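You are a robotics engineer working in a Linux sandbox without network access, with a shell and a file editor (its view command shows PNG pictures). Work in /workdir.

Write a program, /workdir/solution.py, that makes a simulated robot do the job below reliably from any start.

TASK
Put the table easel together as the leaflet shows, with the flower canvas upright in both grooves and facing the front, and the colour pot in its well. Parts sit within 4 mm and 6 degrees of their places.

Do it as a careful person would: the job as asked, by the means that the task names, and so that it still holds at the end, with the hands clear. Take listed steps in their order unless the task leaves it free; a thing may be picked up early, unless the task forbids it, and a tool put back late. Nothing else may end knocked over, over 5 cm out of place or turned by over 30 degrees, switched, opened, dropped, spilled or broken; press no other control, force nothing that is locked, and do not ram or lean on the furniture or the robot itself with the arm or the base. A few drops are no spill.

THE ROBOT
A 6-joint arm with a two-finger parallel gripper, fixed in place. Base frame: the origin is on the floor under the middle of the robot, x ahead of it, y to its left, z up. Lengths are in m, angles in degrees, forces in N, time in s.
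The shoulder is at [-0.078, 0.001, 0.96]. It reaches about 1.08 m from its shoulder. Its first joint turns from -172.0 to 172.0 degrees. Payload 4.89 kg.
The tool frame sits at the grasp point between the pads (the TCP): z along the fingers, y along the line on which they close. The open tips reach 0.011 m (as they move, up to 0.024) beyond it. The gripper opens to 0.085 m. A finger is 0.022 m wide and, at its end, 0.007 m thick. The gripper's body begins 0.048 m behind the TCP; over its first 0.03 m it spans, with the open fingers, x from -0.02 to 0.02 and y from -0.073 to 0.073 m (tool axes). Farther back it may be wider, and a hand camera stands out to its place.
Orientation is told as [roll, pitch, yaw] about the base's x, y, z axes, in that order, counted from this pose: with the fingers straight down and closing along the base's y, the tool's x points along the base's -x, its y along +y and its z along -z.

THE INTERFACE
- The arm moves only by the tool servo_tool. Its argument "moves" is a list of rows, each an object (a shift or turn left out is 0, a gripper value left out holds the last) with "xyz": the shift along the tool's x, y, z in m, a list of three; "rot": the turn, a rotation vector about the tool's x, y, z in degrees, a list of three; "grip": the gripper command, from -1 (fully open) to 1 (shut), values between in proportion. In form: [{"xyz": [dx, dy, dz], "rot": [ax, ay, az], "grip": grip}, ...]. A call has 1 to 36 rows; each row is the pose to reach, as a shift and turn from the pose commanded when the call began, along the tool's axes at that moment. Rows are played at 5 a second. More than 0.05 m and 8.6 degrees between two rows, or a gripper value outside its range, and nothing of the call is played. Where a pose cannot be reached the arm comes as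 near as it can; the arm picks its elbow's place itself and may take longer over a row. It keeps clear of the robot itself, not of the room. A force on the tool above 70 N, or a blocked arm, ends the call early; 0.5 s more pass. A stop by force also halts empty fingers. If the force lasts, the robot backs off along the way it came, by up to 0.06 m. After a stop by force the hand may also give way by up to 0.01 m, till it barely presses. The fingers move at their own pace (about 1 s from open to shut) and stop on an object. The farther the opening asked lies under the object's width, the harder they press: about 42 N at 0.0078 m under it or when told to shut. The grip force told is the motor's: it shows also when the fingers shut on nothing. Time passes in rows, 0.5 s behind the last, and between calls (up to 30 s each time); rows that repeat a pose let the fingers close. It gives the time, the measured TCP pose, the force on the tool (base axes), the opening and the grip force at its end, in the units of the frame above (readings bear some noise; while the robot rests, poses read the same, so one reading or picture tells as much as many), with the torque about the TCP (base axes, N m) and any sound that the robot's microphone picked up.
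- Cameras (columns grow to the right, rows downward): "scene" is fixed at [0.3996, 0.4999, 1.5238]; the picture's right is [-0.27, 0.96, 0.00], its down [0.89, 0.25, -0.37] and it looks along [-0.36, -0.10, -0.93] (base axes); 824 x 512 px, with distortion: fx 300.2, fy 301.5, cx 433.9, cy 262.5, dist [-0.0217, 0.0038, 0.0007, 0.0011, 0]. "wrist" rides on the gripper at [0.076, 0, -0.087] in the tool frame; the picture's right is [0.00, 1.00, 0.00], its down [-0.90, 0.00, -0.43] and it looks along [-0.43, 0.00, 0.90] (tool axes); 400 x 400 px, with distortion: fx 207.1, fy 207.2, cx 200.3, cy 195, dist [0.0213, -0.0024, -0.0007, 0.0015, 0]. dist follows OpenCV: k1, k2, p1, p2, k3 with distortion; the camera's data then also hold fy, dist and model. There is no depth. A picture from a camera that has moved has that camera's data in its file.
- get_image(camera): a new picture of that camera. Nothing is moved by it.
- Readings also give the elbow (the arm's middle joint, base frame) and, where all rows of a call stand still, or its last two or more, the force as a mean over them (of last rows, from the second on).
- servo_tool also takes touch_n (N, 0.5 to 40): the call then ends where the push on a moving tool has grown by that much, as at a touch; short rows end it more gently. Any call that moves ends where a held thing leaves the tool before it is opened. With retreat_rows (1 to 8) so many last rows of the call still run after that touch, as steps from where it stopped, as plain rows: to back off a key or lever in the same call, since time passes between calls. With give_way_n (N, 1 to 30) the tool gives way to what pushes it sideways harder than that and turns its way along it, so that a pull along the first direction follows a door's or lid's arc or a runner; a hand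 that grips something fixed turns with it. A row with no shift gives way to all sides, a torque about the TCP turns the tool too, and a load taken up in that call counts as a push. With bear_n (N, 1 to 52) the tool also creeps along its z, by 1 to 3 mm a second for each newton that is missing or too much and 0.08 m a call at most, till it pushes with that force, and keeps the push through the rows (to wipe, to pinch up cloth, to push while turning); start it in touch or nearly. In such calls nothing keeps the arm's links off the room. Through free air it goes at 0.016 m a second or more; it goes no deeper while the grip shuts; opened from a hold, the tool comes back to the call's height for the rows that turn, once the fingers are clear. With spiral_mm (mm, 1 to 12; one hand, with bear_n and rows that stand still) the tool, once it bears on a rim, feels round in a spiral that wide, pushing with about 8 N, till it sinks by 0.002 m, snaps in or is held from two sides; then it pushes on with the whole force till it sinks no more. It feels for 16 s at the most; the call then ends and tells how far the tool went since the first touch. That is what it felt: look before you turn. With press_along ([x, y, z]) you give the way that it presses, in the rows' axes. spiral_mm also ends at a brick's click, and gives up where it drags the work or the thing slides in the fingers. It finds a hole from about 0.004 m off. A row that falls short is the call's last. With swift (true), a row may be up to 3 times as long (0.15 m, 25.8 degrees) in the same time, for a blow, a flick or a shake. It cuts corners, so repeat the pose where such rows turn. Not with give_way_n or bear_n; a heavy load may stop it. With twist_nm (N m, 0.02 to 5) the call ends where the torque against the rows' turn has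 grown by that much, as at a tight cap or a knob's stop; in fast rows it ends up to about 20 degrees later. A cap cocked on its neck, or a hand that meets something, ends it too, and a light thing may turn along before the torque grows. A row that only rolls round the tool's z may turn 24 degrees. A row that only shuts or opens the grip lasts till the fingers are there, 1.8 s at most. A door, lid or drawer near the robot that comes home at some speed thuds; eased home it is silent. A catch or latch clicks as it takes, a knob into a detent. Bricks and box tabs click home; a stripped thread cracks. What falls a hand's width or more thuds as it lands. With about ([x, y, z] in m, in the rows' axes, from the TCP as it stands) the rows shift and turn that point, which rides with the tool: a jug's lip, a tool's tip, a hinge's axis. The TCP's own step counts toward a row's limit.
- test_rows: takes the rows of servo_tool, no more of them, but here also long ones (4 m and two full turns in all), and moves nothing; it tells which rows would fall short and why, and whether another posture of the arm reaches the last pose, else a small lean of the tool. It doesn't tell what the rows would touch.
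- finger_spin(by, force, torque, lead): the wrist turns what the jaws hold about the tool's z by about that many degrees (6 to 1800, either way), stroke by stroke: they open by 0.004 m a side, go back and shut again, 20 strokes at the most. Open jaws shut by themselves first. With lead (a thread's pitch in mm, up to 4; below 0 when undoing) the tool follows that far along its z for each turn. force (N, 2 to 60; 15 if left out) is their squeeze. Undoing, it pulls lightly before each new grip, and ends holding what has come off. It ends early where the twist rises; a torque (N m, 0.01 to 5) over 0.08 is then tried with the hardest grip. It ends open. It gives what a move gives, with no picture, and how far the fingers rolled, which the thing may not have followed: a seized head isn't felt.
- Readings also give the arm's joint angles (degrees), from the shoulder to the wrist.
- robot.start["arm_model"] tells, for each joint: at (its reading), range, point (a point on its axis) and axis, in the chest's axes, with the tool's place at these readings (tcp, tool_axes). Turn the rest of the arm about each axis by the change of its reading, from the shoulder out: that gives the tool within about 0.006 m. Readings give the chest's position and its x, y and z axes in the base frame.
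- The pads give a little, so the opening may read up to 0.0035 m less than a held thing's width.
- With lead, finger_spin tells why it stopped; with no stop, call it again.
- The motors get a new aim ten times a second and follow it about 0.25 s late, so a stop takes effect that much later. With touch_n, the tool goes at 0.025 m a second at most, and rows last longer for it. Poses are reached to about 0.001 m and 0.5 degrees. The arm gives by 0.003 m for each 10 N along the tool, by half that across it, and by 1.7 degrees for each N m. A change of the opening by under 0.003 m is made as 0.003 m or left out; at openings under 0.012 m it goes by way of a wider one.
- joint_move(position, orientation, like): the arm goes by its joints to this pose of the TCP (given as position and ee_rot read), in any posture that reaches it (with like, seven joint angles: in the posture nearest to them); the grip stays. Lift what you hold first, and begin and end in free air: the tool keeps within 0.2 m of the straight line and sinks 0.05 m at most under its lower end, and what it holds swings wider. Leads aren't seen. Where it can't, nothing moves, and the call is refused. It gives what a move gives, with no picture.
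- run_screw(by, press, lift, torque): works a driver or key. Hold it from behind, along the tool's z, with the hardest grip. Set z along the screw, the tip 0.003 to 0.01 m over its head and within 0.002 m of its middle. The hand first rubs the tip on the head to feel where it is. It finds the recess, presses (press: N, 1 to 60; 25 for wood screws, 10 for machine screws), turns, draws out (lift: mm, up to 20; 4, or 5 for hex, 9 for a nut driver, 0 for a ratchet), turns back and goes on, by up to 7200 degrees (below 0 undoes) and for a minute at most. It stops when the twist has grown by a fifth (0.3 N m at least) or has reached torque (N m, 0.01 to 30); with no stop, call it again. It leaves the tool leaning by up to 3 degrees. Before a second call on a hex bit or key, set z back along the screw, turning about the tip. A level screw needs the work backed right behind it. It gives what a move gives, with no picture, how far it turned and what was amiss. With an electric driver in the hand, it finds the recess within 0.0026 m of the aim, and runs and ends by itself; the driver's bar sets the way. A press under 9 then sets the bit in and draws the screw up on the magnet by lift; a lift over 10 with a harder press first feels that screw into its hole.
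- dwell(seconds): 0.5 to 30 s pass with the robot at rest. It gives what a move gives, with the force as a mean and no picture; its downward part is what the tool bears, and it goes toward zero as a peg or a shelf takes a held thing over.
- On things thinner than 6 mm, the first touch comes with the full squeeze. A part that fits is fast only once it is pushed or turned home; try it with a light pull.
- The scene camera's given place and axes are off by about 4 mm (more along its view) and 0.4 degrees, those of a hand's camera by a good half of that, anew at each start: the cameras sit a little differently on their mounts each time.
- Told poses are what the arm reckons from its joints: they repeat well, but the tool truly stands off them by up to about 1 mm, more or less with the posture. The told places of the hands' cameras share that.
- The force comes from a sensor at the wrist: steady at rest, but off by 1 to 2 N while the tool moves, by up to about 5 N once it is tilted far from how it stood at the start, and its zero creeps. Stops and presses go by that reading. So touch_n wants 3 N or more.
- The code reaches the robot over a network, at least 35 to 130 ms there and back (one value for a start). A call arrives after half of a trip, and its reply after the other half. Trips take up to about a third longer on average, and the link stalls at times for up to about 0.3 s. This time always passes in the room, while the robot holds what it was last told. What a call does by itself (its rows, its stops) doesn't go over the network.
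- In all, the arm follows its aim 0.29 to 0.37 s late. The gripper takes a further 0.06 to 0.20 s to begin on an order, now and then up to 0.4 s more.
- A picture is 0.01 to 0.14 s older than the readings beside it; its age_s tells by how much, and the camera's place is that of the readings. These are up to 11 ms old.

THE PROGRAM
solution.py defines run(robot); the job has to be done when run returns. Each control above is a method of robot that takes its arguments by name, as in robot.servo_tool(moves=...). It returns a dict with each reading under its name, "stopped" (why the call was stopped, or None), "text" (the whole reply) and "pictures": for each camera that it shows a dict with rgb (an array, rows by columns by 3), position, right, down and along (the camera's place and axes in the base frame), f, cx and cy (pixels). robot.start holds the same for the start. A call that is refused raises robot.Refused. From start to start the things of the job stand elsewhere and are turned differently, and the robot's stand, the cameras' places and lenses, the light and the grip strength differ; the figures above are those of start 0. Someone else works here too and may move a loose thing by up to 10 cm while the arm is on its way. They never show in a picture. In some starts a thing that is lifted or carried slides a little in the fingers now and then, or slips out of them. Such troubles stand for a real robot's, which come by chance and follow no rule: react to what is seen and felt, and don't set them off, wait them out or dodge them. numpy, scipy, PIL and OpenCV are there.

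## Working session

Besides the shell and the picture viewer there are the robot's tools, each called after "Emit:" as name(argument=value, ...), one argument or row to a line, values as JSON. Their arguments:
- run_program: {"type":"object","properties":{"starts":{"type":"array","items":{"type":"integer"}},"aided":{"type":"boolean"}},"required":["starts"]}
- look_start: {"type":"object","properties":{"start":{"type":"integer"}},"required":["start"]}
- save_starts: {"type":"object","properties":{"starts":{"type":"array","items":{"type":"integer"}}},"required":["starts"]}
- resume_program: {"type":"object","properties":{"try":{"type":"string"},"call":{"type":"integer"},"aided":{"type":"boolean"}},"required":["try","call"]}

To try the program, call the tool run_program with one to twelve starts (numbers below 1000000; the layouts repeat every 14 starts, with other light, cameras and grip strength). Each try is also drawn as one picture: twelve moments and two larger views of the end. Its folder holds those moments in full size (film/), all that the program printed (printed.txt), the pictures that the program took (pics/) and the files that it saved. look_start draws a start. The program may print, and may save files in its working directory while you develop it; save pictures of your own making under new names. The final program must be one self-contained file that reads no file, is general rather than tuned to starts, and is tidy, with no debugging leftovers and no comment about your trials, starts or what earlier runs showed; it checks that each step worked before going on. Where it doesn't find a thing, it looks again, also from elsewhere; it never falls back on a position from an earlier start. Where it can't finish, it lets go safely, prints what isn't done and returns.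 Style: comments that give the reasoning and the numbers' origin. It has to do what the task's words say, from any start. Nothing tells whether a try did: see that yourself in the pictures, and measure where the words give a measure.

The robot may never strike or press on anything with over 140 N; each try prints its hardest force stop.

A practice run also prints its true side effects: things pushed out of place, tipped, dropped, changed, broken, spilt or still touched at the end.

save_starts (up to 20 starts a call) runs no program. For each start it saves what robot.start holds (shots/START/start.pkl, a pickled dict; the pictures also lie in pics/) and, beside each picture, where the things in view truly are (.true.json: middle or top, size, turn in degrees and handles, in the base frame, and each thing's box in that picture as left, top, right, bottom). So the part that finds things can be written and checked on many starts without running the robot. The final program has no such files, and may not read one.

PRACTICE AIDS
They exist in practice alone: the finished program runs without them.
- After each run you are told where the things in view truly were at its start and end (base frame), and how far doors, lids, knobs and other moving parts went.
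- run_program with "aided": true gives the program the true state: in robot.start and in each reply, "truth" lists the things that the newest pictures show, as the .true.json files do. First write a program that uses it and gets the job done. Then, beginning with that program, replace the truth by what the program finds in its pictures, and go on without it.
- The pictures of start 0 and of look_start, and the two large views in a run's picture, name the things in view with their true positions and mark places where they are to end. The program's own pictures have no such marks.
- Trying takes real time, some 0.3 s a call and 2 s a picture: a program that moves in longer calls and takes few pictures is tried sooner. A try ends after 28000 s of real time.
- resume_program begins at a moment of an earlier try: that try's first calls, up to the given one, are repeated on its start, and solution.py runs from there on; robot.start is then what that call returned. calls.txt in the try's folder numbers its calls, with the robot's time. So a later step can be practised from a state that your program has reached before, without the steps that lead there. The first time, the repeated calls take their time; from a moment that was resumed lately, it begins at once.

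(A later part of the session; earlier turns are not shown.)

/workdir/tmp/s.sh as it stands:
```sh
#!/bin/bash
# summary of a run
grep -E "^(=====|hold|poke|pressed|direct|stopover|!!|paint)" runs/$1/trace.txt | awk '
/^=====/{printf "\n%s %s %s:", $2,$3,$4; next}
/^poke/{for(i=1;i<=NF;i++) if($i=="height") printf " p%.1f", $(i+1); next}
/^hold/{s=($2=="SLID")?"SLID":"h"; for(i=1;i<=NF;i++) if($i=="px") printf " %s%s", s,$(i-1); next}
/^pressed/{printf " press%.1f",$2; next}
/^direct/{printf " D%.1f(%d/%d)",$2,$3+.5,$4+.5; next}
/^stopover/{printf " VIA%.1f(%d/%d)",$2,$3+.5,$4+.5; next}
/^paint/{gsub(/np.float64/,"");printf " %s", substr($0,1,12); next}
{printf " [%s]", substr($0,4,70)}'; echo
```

View /workdir/tmp/a.png

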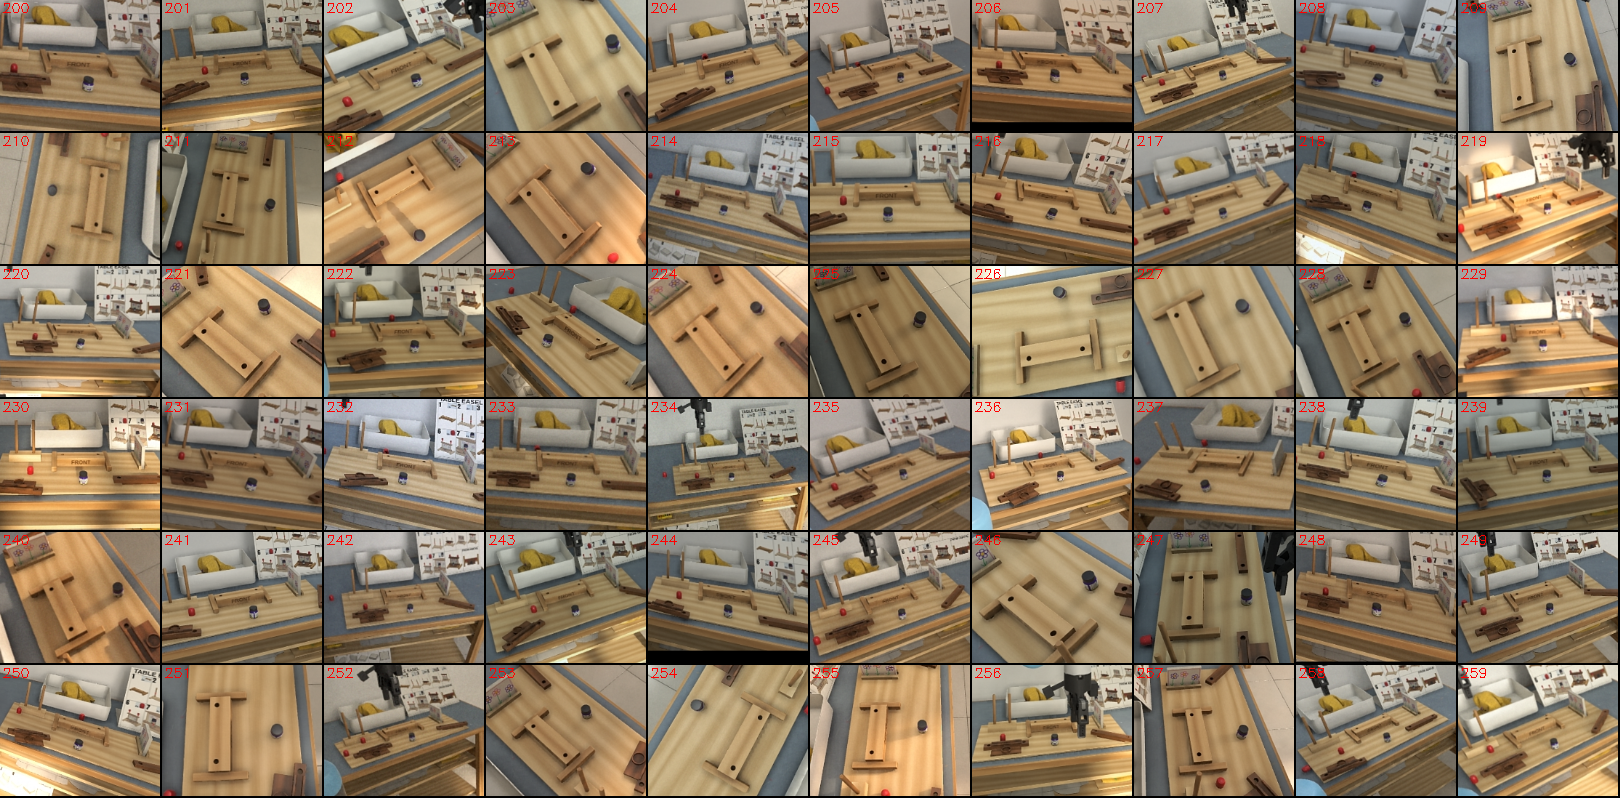

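Emit:
run_program(
  starts=[111,113,212,219,229,230,232,236,255,225,247,240],
)

```text
start 111: the program ran to its end; ended at 541 s after 240 calls; force stops 0; side effects: none; picture: runs/028_start111/film.png
truly, at the start (base frame, m): easel post middle [0.482, 0.617, 0.834], turned -45.0 degrees; post knob middle [0.313, 0.708, 0.754], turned -163.0 degrees; easel post middle [0.433, 0.666, 0.834], turned -45.0 degrees; post knob middle [0.578, 0.646, 0.754], turned -173.0 degrees; easel ledge middle [0.36, 0.464, 0.759], turned 124.0 degrees; flower canvas middle [0.769, 0.295, 0.794], turned -135.0 degrees; clamp bar middle [0.864, 0.27, 0.759], turned 53.0 degrees; sealed colour pot middle [0.489, 0.355, 0.769], turned -45.0 degrees; easel work board middle [0.553, 0.419, 0.759], turned -45.0 degrees; easel foot middle [0.59, 0.456, 0.767], turned -45.0 degrees
truly, at the end (base frame, m): easel post middle [0.646, 0.41, 0.84], turned -60.0 degrees; post knob middle [0.646, 0.41, 0.925], turned -163.0 degrees; easel post middle [0.544, 0.512, 0.84], turned -44.0 degrees; post knob middle [0.544, 0.512, 0.925], turned -144.0 degrees; easel ledge middle [0.578, 0.444, 0.795], turned -45.0 degrees; flower canvas middle [0.596, 0.46, 0.844], turned -45.0 degrees; clamp bar middle [0.595, 0.461, 0.893], turned -45.0 degrees; sealed colour pot middle [0.566, 0.432, 0.81], turned -30.0 degrees; easel foot middle [0.59, 0.456, 0.767], turned -45.0 degrees; easel work board middle [0.553, 0.419, 0.759], turned -45.0 degrees; painting shirt middle [0.757, 0.707, 0.776], its own corners (two of the hem, then the upper outer ends) [[0.704, 0.648, 0.745], [0.75, 0.704, 0.745], [0.861, 0.672, 0.745], [0.664, 0.722, 0.745]], the middle of its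 top edge [0.833, 0.75, 0.749], 21% lying open; washing tub middle [0.761, 0.698, 0.782], turned -45.0 degrees
truly, parts that move: white kit box right side turns from 90 (shut) to 0 (open) degrees: 0 at the start, 0 to 0 on the way, 0 at the end; white kit box right front ear turns from 90 (shut) to 0 (open) degrees: -0 at the start, -0 to -0 on the way, -0 at the end; white kit box right back ear turns from 90 (shut) to 0 (open) degrees: 0 at the start, 0 to 0 on the way, 0 at the end
The easel is together.

start 113: the program ran to its end; ended at 696 s after 262 calls; force stops 0; side effects: none; picture: runs/028_start113/film.png
truly, at the start (base frame, m): easel post middle [0.305, 0.527, 0.834], turned 0.0 degrees; post knob middle [0.122, 0.365, 0.754], turned 95.0 degrees; easel post middle [0.235, 0.527, 0.834], turned 0.0 degrees; post knob middle [0.313, 0.616, 0.754], turned 66.0 degrees; easel ledge middle [0.254, 0.349, 0.759], turned 108.0 degrees; flower canvas middle [0.735, 0.502, 0.794], turned -90.0 degrees; clamp bar middle [0.761, 0.353, 0.759], turned -5.0 degrees; sealed colour pot middle [0.495, 0.347, 0.769], turned 0.0 degrees
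truly, at the end (base frame, m): easel post middle [0.567, 0.497, 0.84], turned 0.0 degrees; post knob middle [0.122, 0.365, 0.754], turned 95.0 degrees; easel post middle [0.423, 0.498, 0.84], turned -15.0 degrees; post knob middle [0.344, 0.628, 0.752], turned -100.0 degrees; easel ledge middle [0.495, 0.474, 0.795], turned 0.0 degrees; flower canvas middle [0.495, 0.498, 0.844], turned 0.0 degrees; clamp bar middle [0.495, 0.498, 0.893], turned -1.0 degrees; sealed colour pot middle [0.495, 0.347, 0.769], turned 0.0 degrees; easel foot middle [0.495, 0.489, 0.767], turned 0.0 degrees; easel work board middle [0.495, 0.437, 0.759], turned 0.0 degrees; painting shirt middle [0.436, 0.785, 0.776], its own corners (two of the hem, then the upper outer ends) [[0.44, 0.706, 0.745], [0.432, 0.778, 0.745], [0.534, 0.834, 0.745], [0.359, 0.73, 0.745]], the middle of its top edge [0.459, 0.869, 0.749], 21% lying open
Trouble: the clamp bar is no longer where it was.
Trouble: stopped in row 4: the held thing left the tool; the commanded pose is now the measured one.
Trouble: no grasp gets the right knob to its seat.
Trouble: no grasp gets the right knob to its seat.
Trouble: no grasp gets the right knob to its seat.
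Trouble: no grasp gets the right knob to its seat.
Trouble: no grasp gets the right knob to its seat.
Not done: the easel lacks its right knob, left knob, colour pot.

start 212: the program ran to its end; ended at 932 s after 382 calls; force stops 0; side effects: none; picture: runs/028_start212/film.png
truly, at the start (base frame, m): easel post middle [0.255, 0.677, 0.834], turned 0.0 degrees; post knob middle [0.152, 0.73, 0.763], turned 147.0 degrees; easel post middle [0.185, 0.677, 0.834], turned 0.0 degrees; post knob middle [0.289, 0.76, 0.752], turned 174.0 degrees; easel ledge middle [0.245, 0.493, 0.759], turned 0.0 degrees; flower canvas middle [0.685, 0.652, 0.794], turned -90.0 degrees; clamp bar middle [0.785, 0.643, 0.757], turned 116.0 degrees; sealed colour pot middle [0.425, 0.482, 0.769], turned -77.0 degrees
truly, at the end (base frame, m): easel post middle [0.373, 0.647, 0.84], turned -15.0 degrees; post knob middle [0.517, 0.646, 0.925], turned 42.0 degrees; easel post middle [0.517, 0.647, 0.84], turned -125.0 degrees; post knob middle [0.373, 0.646, 0.925], turned 150.0 degrees; easel ledge middle [0.445, 0.622, 0.795], turned 0.0 degrees; flower canvas middle [0.445, 0.647, 0.844], turned 0.0 degrees; clamp bar middle [0.446, 0.647, 0.893], turned 180.0 degrees; sealed colour pot middle [0.445, 0.606, 0.81], turned -32.0 degrees; easel foot middle [0.445, 0.639, 0.767], turned 0.0 degrees; easel work board middle [0.445, 0.587, 0.759], turned 0.0 degrees; painting shirt middle [0.386, 0.935, 0.776], its own corners (two of the hem, then the upper outer ends) [[0.39, 0.856, 0.745], [0.382, 0.928, 0.745], [0.484, 0.984, 0.745], [0.309, 0.88, 0.745]], the middle of its top edge [0.409, 1.019, 0.749], 21% lying open; washing tub middle [0.395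, 0.932, 0.782], turned 0.0 degrees
Trouble: the right post would not go into its seat.
The easel is together.

start 219: the program ran to its end; ended at 682 s after 301 calls; force stops 0; side effects: none; picture: runs/028_start219/film.png
truly, at the start (base frame, m): easel post middle [0.405, 0.627, 0.834], turned 0.0 degrees; post knob middle [0.267, 0.521, 0.763], turned -18.0 degrees; easel post middle [0.335, 0.627, 0.834], turned 0.0 degrees; post knob middle [0.487, 0.708, 0.752], turned 7.0 degrees; easel ledge middle [0.395, 0.443, 0.759], turned 0.0 degrees; flower canvas middle [0.835, 0.602, 0.794], turned -90.0 degrees; clamp bar middle [0.795, 0.447, 0.759], turned 0.0 degrees; sealed colour pot middle [0.595, 0.447, 0.769], turned 0.0 degrees
truly, at the end (base frame, m): easel post middle [0.523, 0.597, 0.84], turned -1.0 degrees; post knob middle [0.666, 0.596, 0.925], turned -3.0 degrees; easel post middle [0.667, 0.597, 0.84], turned -14.0 degrees; post knob middle [0.523, 0.597, 0.925], turned 142.0 degrees; easel ledge middle [0.595, 0.573, 0.795], turned 0.0 degrees; flower canvas middle [0.595, 0.597, 0.844], turned -1.0 degrees; clamp bar middle [0.596, 0.597, 0.893], turned -1.0 degrees; sealed colour pot middle [0.595, 0.557, 0.81], turned 60.0 degrees; easel foot middle [0.595, 0.589, 0.767], turned 0.0 degrees; easel work board middle [0.595, 0.537, 0.759], turned 0.0 degrees; painting shirt middle [0.536, 0.885, 0.776], its own corners (two of the hem, then the upper outer ends) [[0.54, 0.806, 0.745], [0.532, 0.878, 0.745], [0.634, 0.934, 0.745], [0.459, 0.83, 0.745]], the middle of its top edge [0.559, 0.969, 0.749], 21% lying open
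truly, parts that move: white kit box right side turns from 90 (shut) to 0 (open) degrees: 0 at the start, 0 to 0 on the way, 0 at the end; white kit box right back ear turns from 90 (shut) to 0 (open) degrees: 0 at the start, 0 to 0 on the way, 0 at the end; white kit box right lid wing turns from 90 (shut) to 0 (open) degrees: 0 at the start, 0 to 0 on the way, 0 at the end; white kit box right front ear turns from 90 (shut) to 0 (open) degrees: -0 at the start, -0 to -0 on the way, -0 at the end; white kit box back wall turns from 90 (shut) to 0 (open) degrees: -0 at the start, -0 to -0 on the way, -0 at the end
Trouble: the ledge is no longer where it was.
The easel is together.

start 229: the program ran to its end; ended at 560 s after 255 calls; force stops 0; side effects: none; picture: runs/028_start229/film.png
truly, at the start (base frame, m): easel post middle [0.255, 0.577, 0.834], turned 0.0 degrees; post knob middle [0.068, 0.627, 0.754], turned 132.0 degrees; easel post middle [0.185, 0.577, 0.834], turned 0.0 degrees; post knob middle [0.295, 0.499, 0.763], turned 2.0 degrees; easel ledge middle [0.216, 0.39, 0.759], turned -153.0 degrees; flower canvas middle [0.685, 0.552, 0.794], turned -90.0 degrees; clamp bar middle [0.746, 0.393, 0.759], turned -45.0 degrees; sealed colour pot middle [0.445, 0.397, 0.769], turned 0.0 degrees
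truly, at the end (base frame, m): easel post middle [0.517, 0.547, 0.84], turned -28.0 degrees; post knob middle [0.373, 0.547, 0.925], turned 150.0 degrees; easel post middle [0.373, 0.547, 0.84], turned -15.0 degrees; post knob middle [0.518, 0.547, 0.925], turned -43.0 degrees; easel ledge middle [0.446, 0.523, 0.795], turned 0.0 degrees; flower canvas middle [0.445, 0.548, 0.844], turned 0.0 degrees; clamp bar middle [0.446, 0.548, 0.893], turned 0.0 degrees; sealed colour pot middle [0.446, 0.507, 0.81], turned 62.0 degrees; easel foot middle [0.445, 0.539, 0.767], turned 0.0 degrees; easel work board middle [0.445, 0.487, 0.759], turned 0.0 degrees; painting shirt middle [0.386, 0.835, 0.776], its own corners (two of the hem, then the upper outer ends) [[0.39, 0.756, 0.745], [0.382, 0.828, 0.745], [0.484, 0.884, 0.745], [0.309, 0.78, 0.745]], the middle of its top edge [0.409, 0.919, 0.749], 21% lying open; washing tub middle [0.395, 0.832, 0.782], turned 0.0 degrees; easel leaflet middle [0.788, 0.774, 0.873], turned 1.0 degrees
truly, parts that move: white kit box right front ear turns from 90 (shut) to 0 (open) degrees: -0 at the start, -0 to -0 on the way, -0 at the end; white kit box right back ear turns from 90 (shut) to 0 (open) degrees: 0 at the start, 0 to 0 on the way, 0 at the end; white kit box right lid wing turns from 90 (shut) to 0 (open) degrees: 0 at the start, 0 to 0 on the way, 0 at the end; white kit box right side turns from 90 (shut) to 0 (open) degrees: 0 at the start, 0 to 0 on the way, 0 at the end; white kit box inner wall turns from 90 (shut) to 0 (open) degrees: -0 at the start, -0 to -0 on the way, -0 at the end; white kit box front wall turns from 90 (shut) to 0 (open) degrees: -0 at the start, -0 to -0 on the way, -0 at the end
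Trouble: the left knob is no longer where it was.
The easel is together.

start 230: the program ran to its end; ended at 713 s after 284 calls; force stops 0; side effects: none; picture: runs/028_start230/film.png
truly, at the start (base frame, m): easel post middle [0.305, 0.577, 0.834], turned 0.0 degrees; post knob middle [0.145, 0.469, 0.752], turned 100.0 degrees; easel post middle [0.235, 0.577, 0.834], turned 0.0 degrees; post knob middle [0.3, 0.467, 0.763], turned -169.0 degrees; easel ledge middle [0.263, 0.372, 0.759], turned 173.0 degrees; flower canvas middle [0.735, 0.552, 0.794], turned -90.0 degrees; clamp bar middle [0.695, 0.397, 0.759], turned 0.0 degrees; sealed colour pot middle [0.495, 0.397, 0.769], turned 0.0 degrees; easel foot middle [0.495, 0.539, 0.767], turned 0.0 degrees; easel work board middle [0.495, 0.487, 0.759], turned 0.0 degrees
truly, at the end (base frame, m): easel post middle [0.567, 0.546, 0.84], turned -34.0 degrees; post knob middle [0.354, 0.541, 0.761], turned -71.0 degrees; easel post middle [0.423, 0.547, 0.84], turned -12.0 degrees; post knob middle [0.567, 0.545, 0.925], turned -139.0 degrees; easel ledge middle [0.494, 0.522, 0.795], turned 0.0 degrees; flower canvas middle [0.495, 0.545, 0.844], turned 0.0 degrees; clamp bar middle [0.496, 0.545, 0.893], turned -1.0 degrees; sealed colour pot middle [0.495, 0.397, 0.769], turned 0.0 degrees; easel foot middle [0.495, 0.539, 0.767], turned 0.0 degrees; easel work board middle [0.495, 0.487, 0.759], turned 0.0 degrees; painting shirt middle [0.436, 0.835, 0.776], its own corners (two of the hem, then the upper outer ends) [[0.44, 0.756, 0.745], [0.432, 0.828, 0.745], [0.534, 0.884, 0.745], [0.359, 0.78, 0.745]], the middle of its top edge [0.459, 0.919, 0.749], 21%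 lying open
truly, parts that move: white kit box right back ear turns from 90 (shut) to 0 (open) degrees: 0 at the start, 0 to 0 on the way, 0 at the end; white kit box right front ear turns from 90 (shut) to 0 (open) degrees: -0 at the start, -0 to -0 on the way, -0 at the end; white kit box right side turns from 90 (shut) to 0 (open) degrees: 0 at the start, 0 to 0 on the way, 0 at the end
Trouble: stopped in row 20: the held thing left the tool; the commanded pose is now the measured one.
Trouble: no grasp gets the left knob to its seat.
Trouble: no grasp gets the left knob to its seat.
Trouble: no grasp gets the left knob to its seat.
Trouble: no grasp gets the left knob to its seat.
Trouble: no grasp gets the left knob to its seat.
Not done: the easel lacks its left knob, colour pot.

start 232: the program ran to its end; ended at 726 s after 296 calls; force stops 0; side effects: none; picture: runs/028_start232/film.png
truly, at the start (base frame, m): easel post middle [0.355, 0.577, 0.834], turned 0.0 degrees; post knob middle [0.182, 0.561, 0.754], turned 11.0 degrees; easel post middle [0.285, 0.577, 0.834], turned 0.0 degrees; post knob middle [0.468, 0.664, 0.752], turned -178.0 degrees; easel ledge middle [0.373, 0.368, 0.759], turned -159.0 degrees; flower canvas middle [0.785, 0.552, 0.794], turned -90.0 degrees; clamp bar middle [0.848, 0.417, 0.759], turned 28.0 degrees; sealed colour pot middle [0.527, 0.404, 0.769], turned 36.0 degrees; easel foot middle [0.545, 0.539, 0.767], turned 0.0 degrees; easel work board middle [0.545, 0.487, 0.759], turned 0.0 degrees
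truly, at the end (base frame, m): easel post middle [0.617, 0.546, 0.84], turned -11.0 degrees; post knob middle [0.617, 0.545, 0.925], turned 15.0 degrees; easel post middle [0.473, 0.546, 0.84], turned -12.0 degrees; post knob middle [0.473, 0.545, 0.925], turned 26.0 degrees; easel ledge middle [0.545, 0.521, 0.795], turned 0.0 degrees; flower canvas middle [0.545, 0.546, 0.844], turned 0.0 degrees; clamp bar middle [0.545, 0.546, 0.893], turned 0.0 degrees; sealed colour pot middle [0.545, 0.505, 0.81], turned 99.0 degrees; easel foot middle [0.545, 0.539, 0.767], turned 0.0 degrees; easel work board middle [0.545, 0.487, 0.759], turned 0.0 degrees; painting shirt middle [0.486, 0.835, 0.776], its own corners (two of the hem, then the upper outer ends) [[0.49, 0.756, 0.745], [0.482, 0.828, 0.745], [0.584, 0.884, 0.745], [0.409, 0.78, 0.745]], the middle of its top edge [0.509, 0.919, 0.749], 21% lying open
truly, parts that move: white kit box right back ear turns from 90 (shut) to 0 (open) degrees: 0 at the start, 0 to 0 on the way, 0 at the end; white kit box right lid wing turns from 90 (shut) to 0 (open) degrees: 0 at the start, 0 to 0 on the way, 0 at the end; white kit box right front ear turns from 90 (shut) to 0 (open) degrees: -0 at the start, -0 to -0 on the way, -0 at the end; white kit box inner wall turns from 90 (shut) to 0 (open) degrees: -0 at the start, -0 to -0 on the way, -0 at the end; white kit box right side turns from 90 (shut) to 0 (open) degrees: 0 at the start, 0 to 0 on the way, 0 at the end; white kit box back wall turns from 90 (shut) to 0 (open) degrees: -0 at the start, -0 to -0 on the way, -0 at the end
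The easel is together.

start 236: the program ran to its end; ended at 633 s after 266 calls; force stops 0; side effects: none; picture: runs/028_start236/film.png
truly, at the start (base frame, m): easel post middle [0.305, 0.627, 0.834], turned 0.0 degrees; post knob middle [0.213, 0.59, 0.763], turned 92.0 degrees; easel post middle [0.235, 0.627, 0.834], turned 0.0 degrees; post knob middle [0.499, 0.718, 0.754], turned 75.0 degrees; easel ledge middle [0.302, 0.401, 0.759], turned 16.0 degrees; flower canvas middle [0.735, 0.602, 0.794], turned -90.0 degrees; clamp bar middle [0.782, 0.469, 0.759], turned 11.0 degrees; sealed colour pot middle [0.495, 0.447, 0.769], turned 0.0 degrees
truly, at the end (base frame, m): easel post middle [0.567, 0.597, 0.84], turned -15.0 degrees; post knob middle [0.423, 0.597, 0.925], turned 122.0 degrees; easel post middle [0.423, 0.597, 0.84], turned -15.0 degrees; post knob middle [0.567, 0.597, 0.925], turned -90.0 degrees; easel ledge middle [0.495, 0.572, 0.795], turned 0.0 degrees; flower canvas middle [0.495, 0.596, 0.844], turned 0.0 degrees; clamp bar middle [0.495, 0.597, 0.893], turned 0.0 degrees; sealed colour pot middle [0.495, 0.556, 0.81], turned 60.0 degrees; easel foot middle [0.495, 0.589, 0.767], turned 0.0 degrees; easel work board middle [0.495, 0.537, 0.759], turned 0.0 degrees; painting shirt middle [0.436, 0.885, 0.776], its own corners (two of the hem, then the upper outer ends) [[0.44, 0.806, 0.745], [0.432, 0.878, 0.745], [0.534, 0.934, 0.745], [0.359, 0.83, 0.745]], the middle of its top edge [0.459, 0.969, 0.749], 21% lying open
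truly, parts that move: white kit box right back ear turns from 90 (shut) to 0 (open) degrees: 0 at the start, 0 to 0 on the way, 0 at the end; white kit box right lid wing turns from 90 (shut) to 0 (open) degrees: 0 at the start, 0 to 0 on the way, 0 at the end; white kit box back wall turns from 90 (shut) to 0 (open) degrees: -0 at the start, -0 to -0 on the way, -0 at the end; white kit box lid turns from 90 (shut) to 0 (open) degrees: 0 at the start, 0 to 0 on the way, 0 at the end; white kit box right front ear turns from 90 (shut) to 0 (open) degrees: -0 at the start, -0 to -0 on the way, -0 at the end; white kit box right side turns from 90 (shut) to 0 (open) degrees: 0 at the start, 0 to 0 on the way, 0 at the end; white kit box inner wall turns from 90 (shut) to 0 (open) degrees: -0 at the start, -0 to -0 on the way, -0 at the end; white kit box front wall turns from 90 (shut) to 0 (open) degrees: -0 at the start, -0 to -0 on the way, -0 at the end
Trouble: the fingers met something on their way to the clamp bar.
The easel is together.

start 255: the program ran to its end; ended at 526 s after 239 calls; force stops 0; side effects: none; picture: runs/028_start255/film.png
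truly, at the start (base frame, m): easel post middle [0.255, 0.727, 0.834], turned 0.0 degrees; post knob middle [0.133, 0.759, 0.763], turned -151.0 degrees; easel post middle [0.185, 0.727, 0.834], turned 0.0 degrees; post knob middle [0.254, 0.652, 0.763], turned 119.0 degrees; easel ledge middle [0.183, 0.545, 0.759], turned 171.0 degrees; flower canvas middle [0.685, 0.702, 0.794], turned -90.0 degrees; clamp bar middle [0.757, 0.584, 0.759], turned -113.0 degrees; sealed colour pot middle [0.465, 0.548, 0.769], turned 171.0 degrees
truly, at the end (base frame, m): easel post middle [0.517, 0.697, 0.84], turned -15.0 degrees; post knob middle [0.517, 0.697, 0.925], turned -151.0 degrees; easel post middle [0.373, 0.697, 0.84], turned 0.0 degrees; post knob middle [0.373, 0.696, 0.925], turned 103.0 degrees; easel ledge middle [0.445, 0.672, 0.795], turned 0.0 degrees; flower canvas middle [0.445, 0.697, 0.844], turned 0.0 degrees; clamp bar middle [0.446, 0.697, 0.893], turned 180.0 degrees; sealed colour pot middle [0.445, 0.656, 0.81], turned -145.0 degrees; easel foot middle [0.445, 0.689, 0.767], turned 0.0 degrees; easel work board middle [0.445, 0.637, 0.759], turned 0.0 degrees; painting shirt middle [0.386, 0.985, 0.776], its own corners (two of the hem, then the upper outer ends) [[0.39, 0.906, 0.745], [0.382, 0.978, 0.745], [0.484, 1.034, 0.745], [0.309, 0.93, 0.745]], the middle of its top edge [0.409, 1.069, 0.749], 21% lying open
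The easel is together.

start 225: the program ran to its end; ended at 540 s after 239 calls; force stops 0; side effects: none; picture: runs/028_start225/film.png
truly, at the start (base frame, m): easel post middle [0.305, 0.527, 0.834], turned 0.0 degrees; post knob middle [0.122, 0.365, 0.754], turned 95.0 degrees; easel post middle [0.235, 0.527, 0.834], turned 0.0 degrees; post knob middle [0.313, 0.616, 0.754], turned 66.0 degrees; easel ledge middle [0.254, 0.349, 0.759], turned 108.0 degrees; flower canvas middle [0.735, 0.502, 0.794], turned -90.0 degrees; clamp bar middle [0.761, 0.353, 0.759], turned -5.0 degrees; sealed colour pot middle [0.495, 0.347, 0.769], turned 0.0 degrees
truly, at the end (base frame, m): easel post middle [0.567, 0.497, 0.84], turned 0.0 degrees; post knob middle [0.567, 0.497, 0.925], turned 20.0 degrees; easel post middle [0.423, 0.497, 0.84], turned -15.0 degrees; post knob middle [0.423, 0.496, 0.925], turned 22.0 degrees; easel ledge middle [0.495, 0.473, 0.795], turned 0.0 degrees; flower canvas middle [0.495, 0.497, 0.844], turned 0.0 degrees; clamp bar middle [0.496, 0.497, 0.893], turned 0.0 degrees; sealed colour pot middle [0.496, 0.457, 0.81], turned 61.0 degrees; easel foot middle [0.495, 0.489, 0.767], turned 0.0 degrees; easel work board middle [0.495, 0.437, 0.759], turned 0.0 degrees; painting shirt middle [0.436, 0.785, 0.776], its own corners (two of the hem, then the upper outer ends) [[0.44, 0.706, 0.745], [0.432, 0.778, 0.745], [0.534, 0.834, 0.745], [0.359, 0.73, 0.745]], the middle of its top edge [0.459, 0.869, 0.749], 21% lying open; washing tub middle [0.445, 0.782, 0.782], turned 0.0 degrees
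The easel is together.

start 247: the program ran to its end; ended at 735 s after 299 calls; force stops 0; side effects: none; picture: runs/028_start247/film.png
truly, at the start (base frame, m): easel post middle [0.405, 0.627, 0.834], turned 0.0 degrees; post knob middle [0.267, 0.521, 0.763], turned -18.0 degrees; easel post middle [0.335, 0.627, 0.834], turned 0.0 degrees; post knob middle [0.487, 0.708, 0.752], turned 7.0 degrees; easel ledge middle [0.395, 0.443, 0.759], turned 0.0 degrees; flower canvas middle [0.835, 0.602, 0.794], turned -90.0 degrees; clamp bar middle [0.795, 0.447, 0.759], turned 0.0 degrees; sealed colour pot middle [0.595, 0.447, 0.769], turned 0.0 degrees
truly, at the end (base frame, m): easel post middle [0.667, 0.597, 0.84], turned -5.0 degrees; post knob middle [0.668, 0.597, 0.925], turned -47.0 degrees; easel post middle [0.523, 0.597, 0.84], turned -15.0 degrees; post knob middle [0.567, 0.731, 0.752], turned -87.0 degrees; easel ledge middle [0.595, 0.572, 0.795], turned 0.0 degrees; flower canvas middle [0.595, 0.596, 0.844], turned 0.0 degrees; clamp bar middle [0.595, 0.596, 0.893], turned 0.0 degrees; sealed colour pot middle [0.595, 0.447, 0.769], turned 0.0 degrees; easel foot middle [0.595, 0.589, 0.767], turned 0.0 degrees; easel work board middle [0.595, 0.537, 0.759], turned 0.0 degrees; painting shirt middle [0.536, 0.885, 0.776], its own corners (two of the hem, then the upper outer ends) [[0.54, 0.806, 0.745], [0.532, 0.878, 0.745], [0.634, 0.934, 0.745], [0.459, 0.83, 0.745]], the middle of its top edge [0.559, 0.969, 0.749], 21% lying open; washing tub middle [0.545, 0.882, 0.782], turned 0.0 degrees
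Trouble: stopped in row 8: the held thing left the tool; the commanded pose is now the measured one.
Trouble: the left knob is no longer where it was.
Trouble: no grasp gets the left knob to its seat.
Trouble: no grasp gets the left knob to its seat.
Trouble: no grasp gets the left knob to its seat.
Trouble: no grasp gets the left knob to its seat.
Trouble: no grasp gets the left knob to its seat.
Not done: the easel lacks its left knob, colour pot.

start 240: the program ran to its end; ended at 651 s after 296 calls; force stops 0; side effects: none; picture: runs/028_start240/film.png
truly, at the start (base frame, m): easel post middle [0.255, 0.677, 0.834], turned 0.0 degrees; post knob middle [0.152, 0.73, 0.763], turned 147.0 degrees; easel post middle [0.185, 0.677, 0.834], turned 0.0 degrees; post knob middle [0.289, 0.76, 0.752], turned 174.0 degrees; easel ledge middle [0.245, 0.493, 0.759], turned 0.0 degrees; flower canvas middle [0.685, 0.652, 0.794], turned -90.0 degrees; clamp bar middle [0.785, 0.643, 0.757], turned 116.0 degrees; sealed colour pot middle [0.425, 0.482, 0.769], turned -77.0 degrees; easel work board middle [0.445, 0.587, 0.759], turned 0.0 degrees; easel foot middle [0.445, 0.639, 0.767], turned 0.0 degrees
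truly, at the end (base frame, m): easel post middle [0.373, 0.647, 0.84], turned 0.0 degrees; post knob middle [0.517, 0.646, 0.925], turned 146.0 degrees; easel post middle [0.517, 0.647, 0.84], turned -11.0 degrees; post knob middle [0.373, 0.647, 0.925], turned 129.0 degrees; easel ledge middle [0.445, 0.623, 0.795], turned 0.0 degrees; flower canvas middle [0.445, 0.647, 0.844], turned 0.0 degrees; clamp bar middle [0.446, 0.648, 0.893], turned 180.0 degrees; sealed colour pot middle [0.446, 0.606, 0.81], turned -32.0 degrees; easel foot middle [0.445, 0.639, 0.767], turned 0.0 degrees; easel work board middle [0.445, 0.587, 0.759], turned 0.0 degrees; painting shirt middle [0.386, 0.935, 0.776], its own corners (two of the hem, then the upper outer ends) [[0.39, 0.856, 0.745], [0.382, 0.928, 0.745], [0.484, 0.984, 0.745], [0.309, 0.88, 0.745]], the middle of its top edge [0.409, 1.019, 0.749], 21% lying open; washing tub middle [0.395, 0.932, 0.782], turned 0.0 degrees
The easel is together.
```

```bash
cd /workdir; for s in 113 230 247 212 236 232; do echo "--- $s"; tmp/s.sh 028_start$s | cut -c1-260; done; for s in 113 230 247; do echo "--- $s"; grep -E "^judge (left|right) knob|picture|!!" runs/028_start$s/trace.txt | awk '/!! Trouble: no grasp/{n++} n==1' | head -24 | cut -c1-150; done
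```

```text
--- 113

mount right post: D0.0(0/0) h0.01 h0.00 p-0.2
mount left post: D0.0(0/0) h0.01 h0.01 p-0.3
mount ledge 0: D4.5(0/0) h0.00 h0.00 p-0.1
mount canvas 0: paint [(0.20 D0.7(0/0) h0.01 SLID0.20 p0.6
mount clamp bar: D0.1(0/0) [Trouble: the clamp bar is no longer where it was.]
mount clamp bar: D0.3(0/0) h0.02 h0.01 p0.5
mount right knob: D3.2(15/15) h0.01 [Trouble: stopped in row 4: the held thing left the tool; the commanded]
mount right knob: [Trouble: no grasp gets the right knob to its seat.]
mount right knob: [Trouble: no grasp gets the right knob to its seat.]
mount right knob: [Trouble: no grasp gets the right knob to its seat.]
mount right knob: [Trouble: no grasp gets the right knob to its seat.]
mount right knob: [Trouble: no grasp gets the right knob to its seat.] [Not done: the easel lacks its right knob, left knob, colour pot.]
--- 230

mount right post: D0.1(0/0) h0.01 h0.02 p0.6
mount left post: D0.1(0/0) h0.00 h0.01 p0.1
mount ledge 0: D5.0(0/0) h0.00 h0.00 p8.7 SLID0.45 p0.1
mount canvas 0: paint [(0.23 D0.7(0/0) h0.01 h0.08 p-0.7
mount clamp bar: D0.1(0/0) h0.01 h0.02 p0.0
mount right knob: D0.9(0/0) h0.00 h0.00 p10.9 p8.7 press8.2 press0.3
mount left knob: D9.9(45/45) h0.00 [Trouble: stopped in row 20: the held thing left the tool; the commande]
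mount left knob: [Trouble: no grasp gets the left knob to its seat.]
mount left knob: [Trouble: no grasp gets the left knob to its seat.]
mount left knob: [Trouble: no grasp gets the left knob to its seat.]
mount left knob: [Trouble: no grasp gets the left knob to its seat.]
mount left knob: [Trouble: no grasp gets the left knob to its seat.] [Not done: the easel lacks its left knob, colour pot.]
--- 247

mount right post: D0.0(0/0) h0.01 h0.01 p-0.4
mount left post: D0.0(0/0) h0.01 h0.02 p-0.0
mount ledge 0: D4.3(0/0) h0.00 h0.00 p0.3
mount canvas 0: paint [(0.25 VIA5.0(30/30) h0.00 h0.07 paint [(0.11 D0.1(0/0) h0.02 h0.02 p0.7
mount clamp bar: D0.1(0/0) h0.01 [Trouble: stopped in row 8: the held thing left the tool; the commanded]
mount clamp bar: D0.1(0/0) SLID1.02 h0.01 p0.2
mount right knob: D0.8(0/0) h0.00 h0.05 p8.1 p4.1 press5.6 press1.2
mount left knob: VIA5.7(21/15) [Trouble: the left knob is no longer where it was.]
mount left knob: [Trouble: no grasp gets the left knob to its seat.]
mount left knob: [Trouble: no grasp gets the left knob to its seat.]
mount left knob: [Trouble: no grasp gets the left knob to its seat.]
mount left knob: [Trouble: no grasp gets the left knob to its seat.]
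mount left knob: [Trouble: no grasp gets the left knob to its seat.] [Not done: the easel lacks its left knob, colour pot.]
--- 212

mount right post: D0.0(0/0) h0.01 SLID0.17 p28.5 h0.06 p28.6 h0.04 p28.7 h0.06 p28.7 h0.03 p28.7 h0.05 p28.7 h0.02 p28.6 h0.07 p28.6 h0.01 p28.8 h0.04 p28.6 h0.05 p28.7 h0.09 p28.5 h0.03 p28.7 h0.08 p28.4 h0.02 p28.8 h0.08 p28.4 h0.01 p28.7 h0.05 p28.5 h0.06 p
mount right post: D13.0(34/45) h0.00 h0.03 p-0.5
mount left post: D0.0(0/0) h0.02 h0.01 p0.5
mount ledge 0: D4.4(0/0) h0.00 h0.01 p-0.5
mount canvas 0: paint [(0.19 D1.5(15/15) h0.00 h0.02 p0.1
mount clamp bar: VIA13.7(21/23) h0.01 h0.07 D0.2(0/0) h0.01 h0.02 p0.0
mount right knob: D1.1(0/0) h0.01 h0.00 p9.9 p6.0 press6.1 press-0.4
mount left knob: VIA0.8(15/15) h0.00 h0.02 D11.7(45/45) h0.00 h0.00 p9.9 p8.1 press8.2 press0.3
mount colour pot: D1.9(0/0) h0.00 h0.00 p0.7 [The easel is together.]
--- 236

mount right post: D0.1(0/0) h0.01 h0.01 p0.6
mount left post: D0.0(0/0) h0.01 h0.02 p0.1
mount ledge 0: D4.3(0/0) h0.00 h0.00 p-0.1
mount canvas 0: paint [(0.22 D1.5(15/15) h0.01 h0.05 p-0.2
mount clamp bar: D0.1(0/0) [Trouble: the fingers met something on their way to the clamp bar.]
mount clamp bar: D0.9(0/0) h0.01 h0.01 p0.5
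mount right knob: D20.1(15/15) h0.00 h0.01 p8.8 p7.0 press7.4 press1.2
mount left knob: D1.6(0/0) h0.00 h0.00 p10.1 p6.1 press7.1 press1.0
mount colour pot: D1.7(0/0) h0.03 h0.01 p0.2 [The easel is together.]
--- 232

mount right post: D0.0(0/0) h0.01 h0.00 p0.2
mount left post: D0.0(0/0) h0.02 h0.02 p0.3
mount ledge 0: D5.5(0/0) h0.00 h0.00 p0.1
mount canvas 0: paint [(0.22 D1.4(15/15) h0.04 h0.05 p-0.0
mount clamp bar: D1.2(0/0) h0.01 SLID0.37 p0.4
mount right knob: D0.8(0/0) h0.00 h0.00 p10.4 p8.3 press9.0 press0.6
mount left knob: VIA21.1(15/15) h0.02 h0.04 D10.9(45/45) h0.00 h0.03 p8.0 p6.0 press7.3 press0.8
mount colour pot: D1.7(0/0) h0.00 SLID0.41 p3.5 h0.00 p5.3 h0.00 p5.6 h0.00 p4.0 h0.00 p5.6 h0.00 p4.1 h0.01 p6.7 h0.01 p5.9 h0.00 p7.2 h0.00 p6.8 h0.00 p7.9 h0.01 p-0.2 [The easel is together.]
--- 113
!! Trouble: no grasp gets the right knob to its seat.
   #212 picture 83
   #214 picture 84
   #216 picture 85
   #218 picture 86
   #220 picture 87
   #222 picture 88
judge right knob [70.5 89.2 90.5 69.1] [93.2 97.7 99.7 86.5] at [345.1 628.3 751.3] tilt 89.9 yaw -99.3
judge right knob [89.4 89.9 87.9 73.1] [93.  97.6 99.5 88.7] at [344.8 627.8 751.8] tilt 86.6 yaw -100.5
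judge right knob [40.3 55.6 55.2 58.2] [90.6 98.1 96.8 87.6] at [346.9 627.3 752.9] tilt 0.0 yaw 0.0
judge right knob [41.3 40.6 57.2 64.1] [90.4 89.4 78.7 85.6] at [346.4 628.2 758.9] tilt 1.9 yaw 0.0
judge right knob [54.4 32.7 51.3 32.4] [0. 0. 0. 0.] at [385.8 544.1 768.2] tilt 0.1 yaw 0.0
judge right knob [70.9 86.3 86.7 75.8] [ 92.7  98.2 100.   84.2] at [345.  628.2 751.7] tilt 89.9 yaw 6.3
judge right knob [83.5 86.7 78.1 73.2] [92.8 98.3 99.9 86.1] at [344.7 627.8 753. ] tilt 88.5 yaw -0.8
judge right knob [83.1 66.9 77.1 65.8] [91.3 96.7 99.2 87.1] at [345.3 627.3 751.1] tilt 90.0 yaw 94.7
judge right knob [67.8 70.8 57.3 52.1] [90.8 97.1 98.9 87.7] at [345.4 627.2 753.4] tilt 90.0 yaw 51.2
judge right knob [29.3 37.8 51.4 34.7] [0. 0. 0. 0.] at [387.  541.3 761.5] tilt 87.0 yaw 90.4
judge right knob [22.3 53.6 47.9 36.2] [0. 0. 0. 0.] at [386.3 543.  766. ] tilt 92.7 yaw 89.8
judge right knob [63.1 59.6 55.3 65.2] [90.5 93.2 89.1 89.1] at [346.4 627.7 755.4] tilt 126.1 yaw -69.2
judge right knob [77.9 88.4 89.7 82.5] [93.9 97.2 99.7 86.9] at [344.9 628.1 752.2] tilt 87.2 yaw -101.4
judge right knob [80.2 83.3 70.6 71.5] [92.5 98.2 99.1 89.8] at [346.8 627.1 752. ] tilt 81.1 yaw -106.3
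judge right knob [35.6 50.2 64.8 73.1] [93.8 89.1 79.  84.5] at [344.4 628.8 758.3] tilt 19.3 yaw 43.7
judge right knob [43.1 76.3 55.4 48.8] [91.9 97.8 97.5 82.8] at [344.1 627.7 752.8] tilt 158.2 yaw 19.5
judge right knob [76.9 77.2 72.7 69.8] [94.  96.6 98.7 87.6] at [345.5 626.9 751.6] tilt 89.4 yaw 78.3
--- 230
!! Trouble: no grasp gets the left knob to its seat.
   #230 picture 86
   #232 picture 87
judge right knob [84.3 92. ] [99.1 97.6] at [567.  544.1 923.9] tilt 0.8 yaw 74.7
   #235 picture 88
   #237 picture 89
   #239 picture 90
   #241 picture 91
judge left knob [87.1 83.7 85.  88.4] [ 97.9 100.  100.   95.8] at [353.6 540.1 761.3] tilt 90.0 yaw -125.5
judge left knob [90.2 83.6 82.8 91.7] [ 97.9 100.   99.9  95.8] at [353.6 540.1 761.4] tilt 89.5 yaw -158.2
judge left knob [53.1 43.5 50.4 43.3] [ 92.6 100.  100.   93.4] at [351.2 539.2 763.5] tilt 0.0 yaw 0.1
judge left knob [33.7 70.8 62.5 48.3] [ 84.5 100.   99.9  93.5] at [351.  539.  767.3] tilt 1.9 yaw 0.1
judge left knob [35.5 25.5 29.5 53.3] [0. 0. 0. 0.] at [388.  483.4 768.1] tilt 2.7 yaw 0.1
judge left knob [77.4 68.2 71.6 78.7] [93.6 99.6 99.8 94.1] at [352.6 539.4 760.9] tilt 90.0 yaw -23.0
judge left knob [66.7 76.4 79.5 79.8] [94.6 99.1 99.3 93.7] at [352.3 539.7 761.4] tilt 88.4 yaw 27.5
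judge left knob [88.5 83.5 83.9 88.4] [ 97.9 100.   99.9  95.8] at [353.6 540.1 761.3] tilt 90.0 yaw -128.8
judge left knob [91.5 87.5 82.  94.7] [98.  99.9 99.9 95.8] at [353.4 540.3 761.7] tilt 89.1 yaw -152.0
judge left knob [41.1 45.8 46.6 53.3] [0. 0. 0. 0.] at [388.5 486.1 765.3] tilt 89.3 yaw 83.5
judge left knob [37.9 54.8 50.5 57.4] [0. 0. 0. 0.] at [388.4 486.7 765.3] tilt 90.6 yaw 82.5
judge left knob [49.9 76.1 76.1 61.6] [ 93.7 100.  100.   96.9] at [355.8 540.4 758. ] tilt 20.2 yaw -17.0
judge left knob [47.3 53.2 46.9 77.1] [ 84.6 100.  100.   95.8] at [353.6 539.  768.1] tilt 22.4 yaw -158.8
judge left knob [48.9 46.7 46.4 67.6] [ 96.9 100.  100.   96.9] at [355.3 539.9 764.1] tilt 154.0 yaw 135.5
judge left knob [54.8 61.  51.3 43.6] [99.2 90.3 89.1 88.8] at [352.7 542.9 766.8] tilt 39.8 yaw 52.0
judge left knob [75.4 74.4 66.9 83.3] [ 94.4 100.  100.   95.6] at [353.5 539.6 761. ] tilt 86.0 yaw 100.8
--- 247
!! Trouble: no grasp gets the left knob to its seat.
   #265 picture 99
   #267 picture 100
judge right knob [78.8 91.1] [98.2 98.4] at [667.8 596.1 924.3] tilt 1.2 yaw 29.8
   #269 picture 101
   #271 picture 102
judge left knob [79.5 91.3] [94.7 98.7] at [567.3 731.5 751.5] tilt 90.0 yaw 102.9
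```

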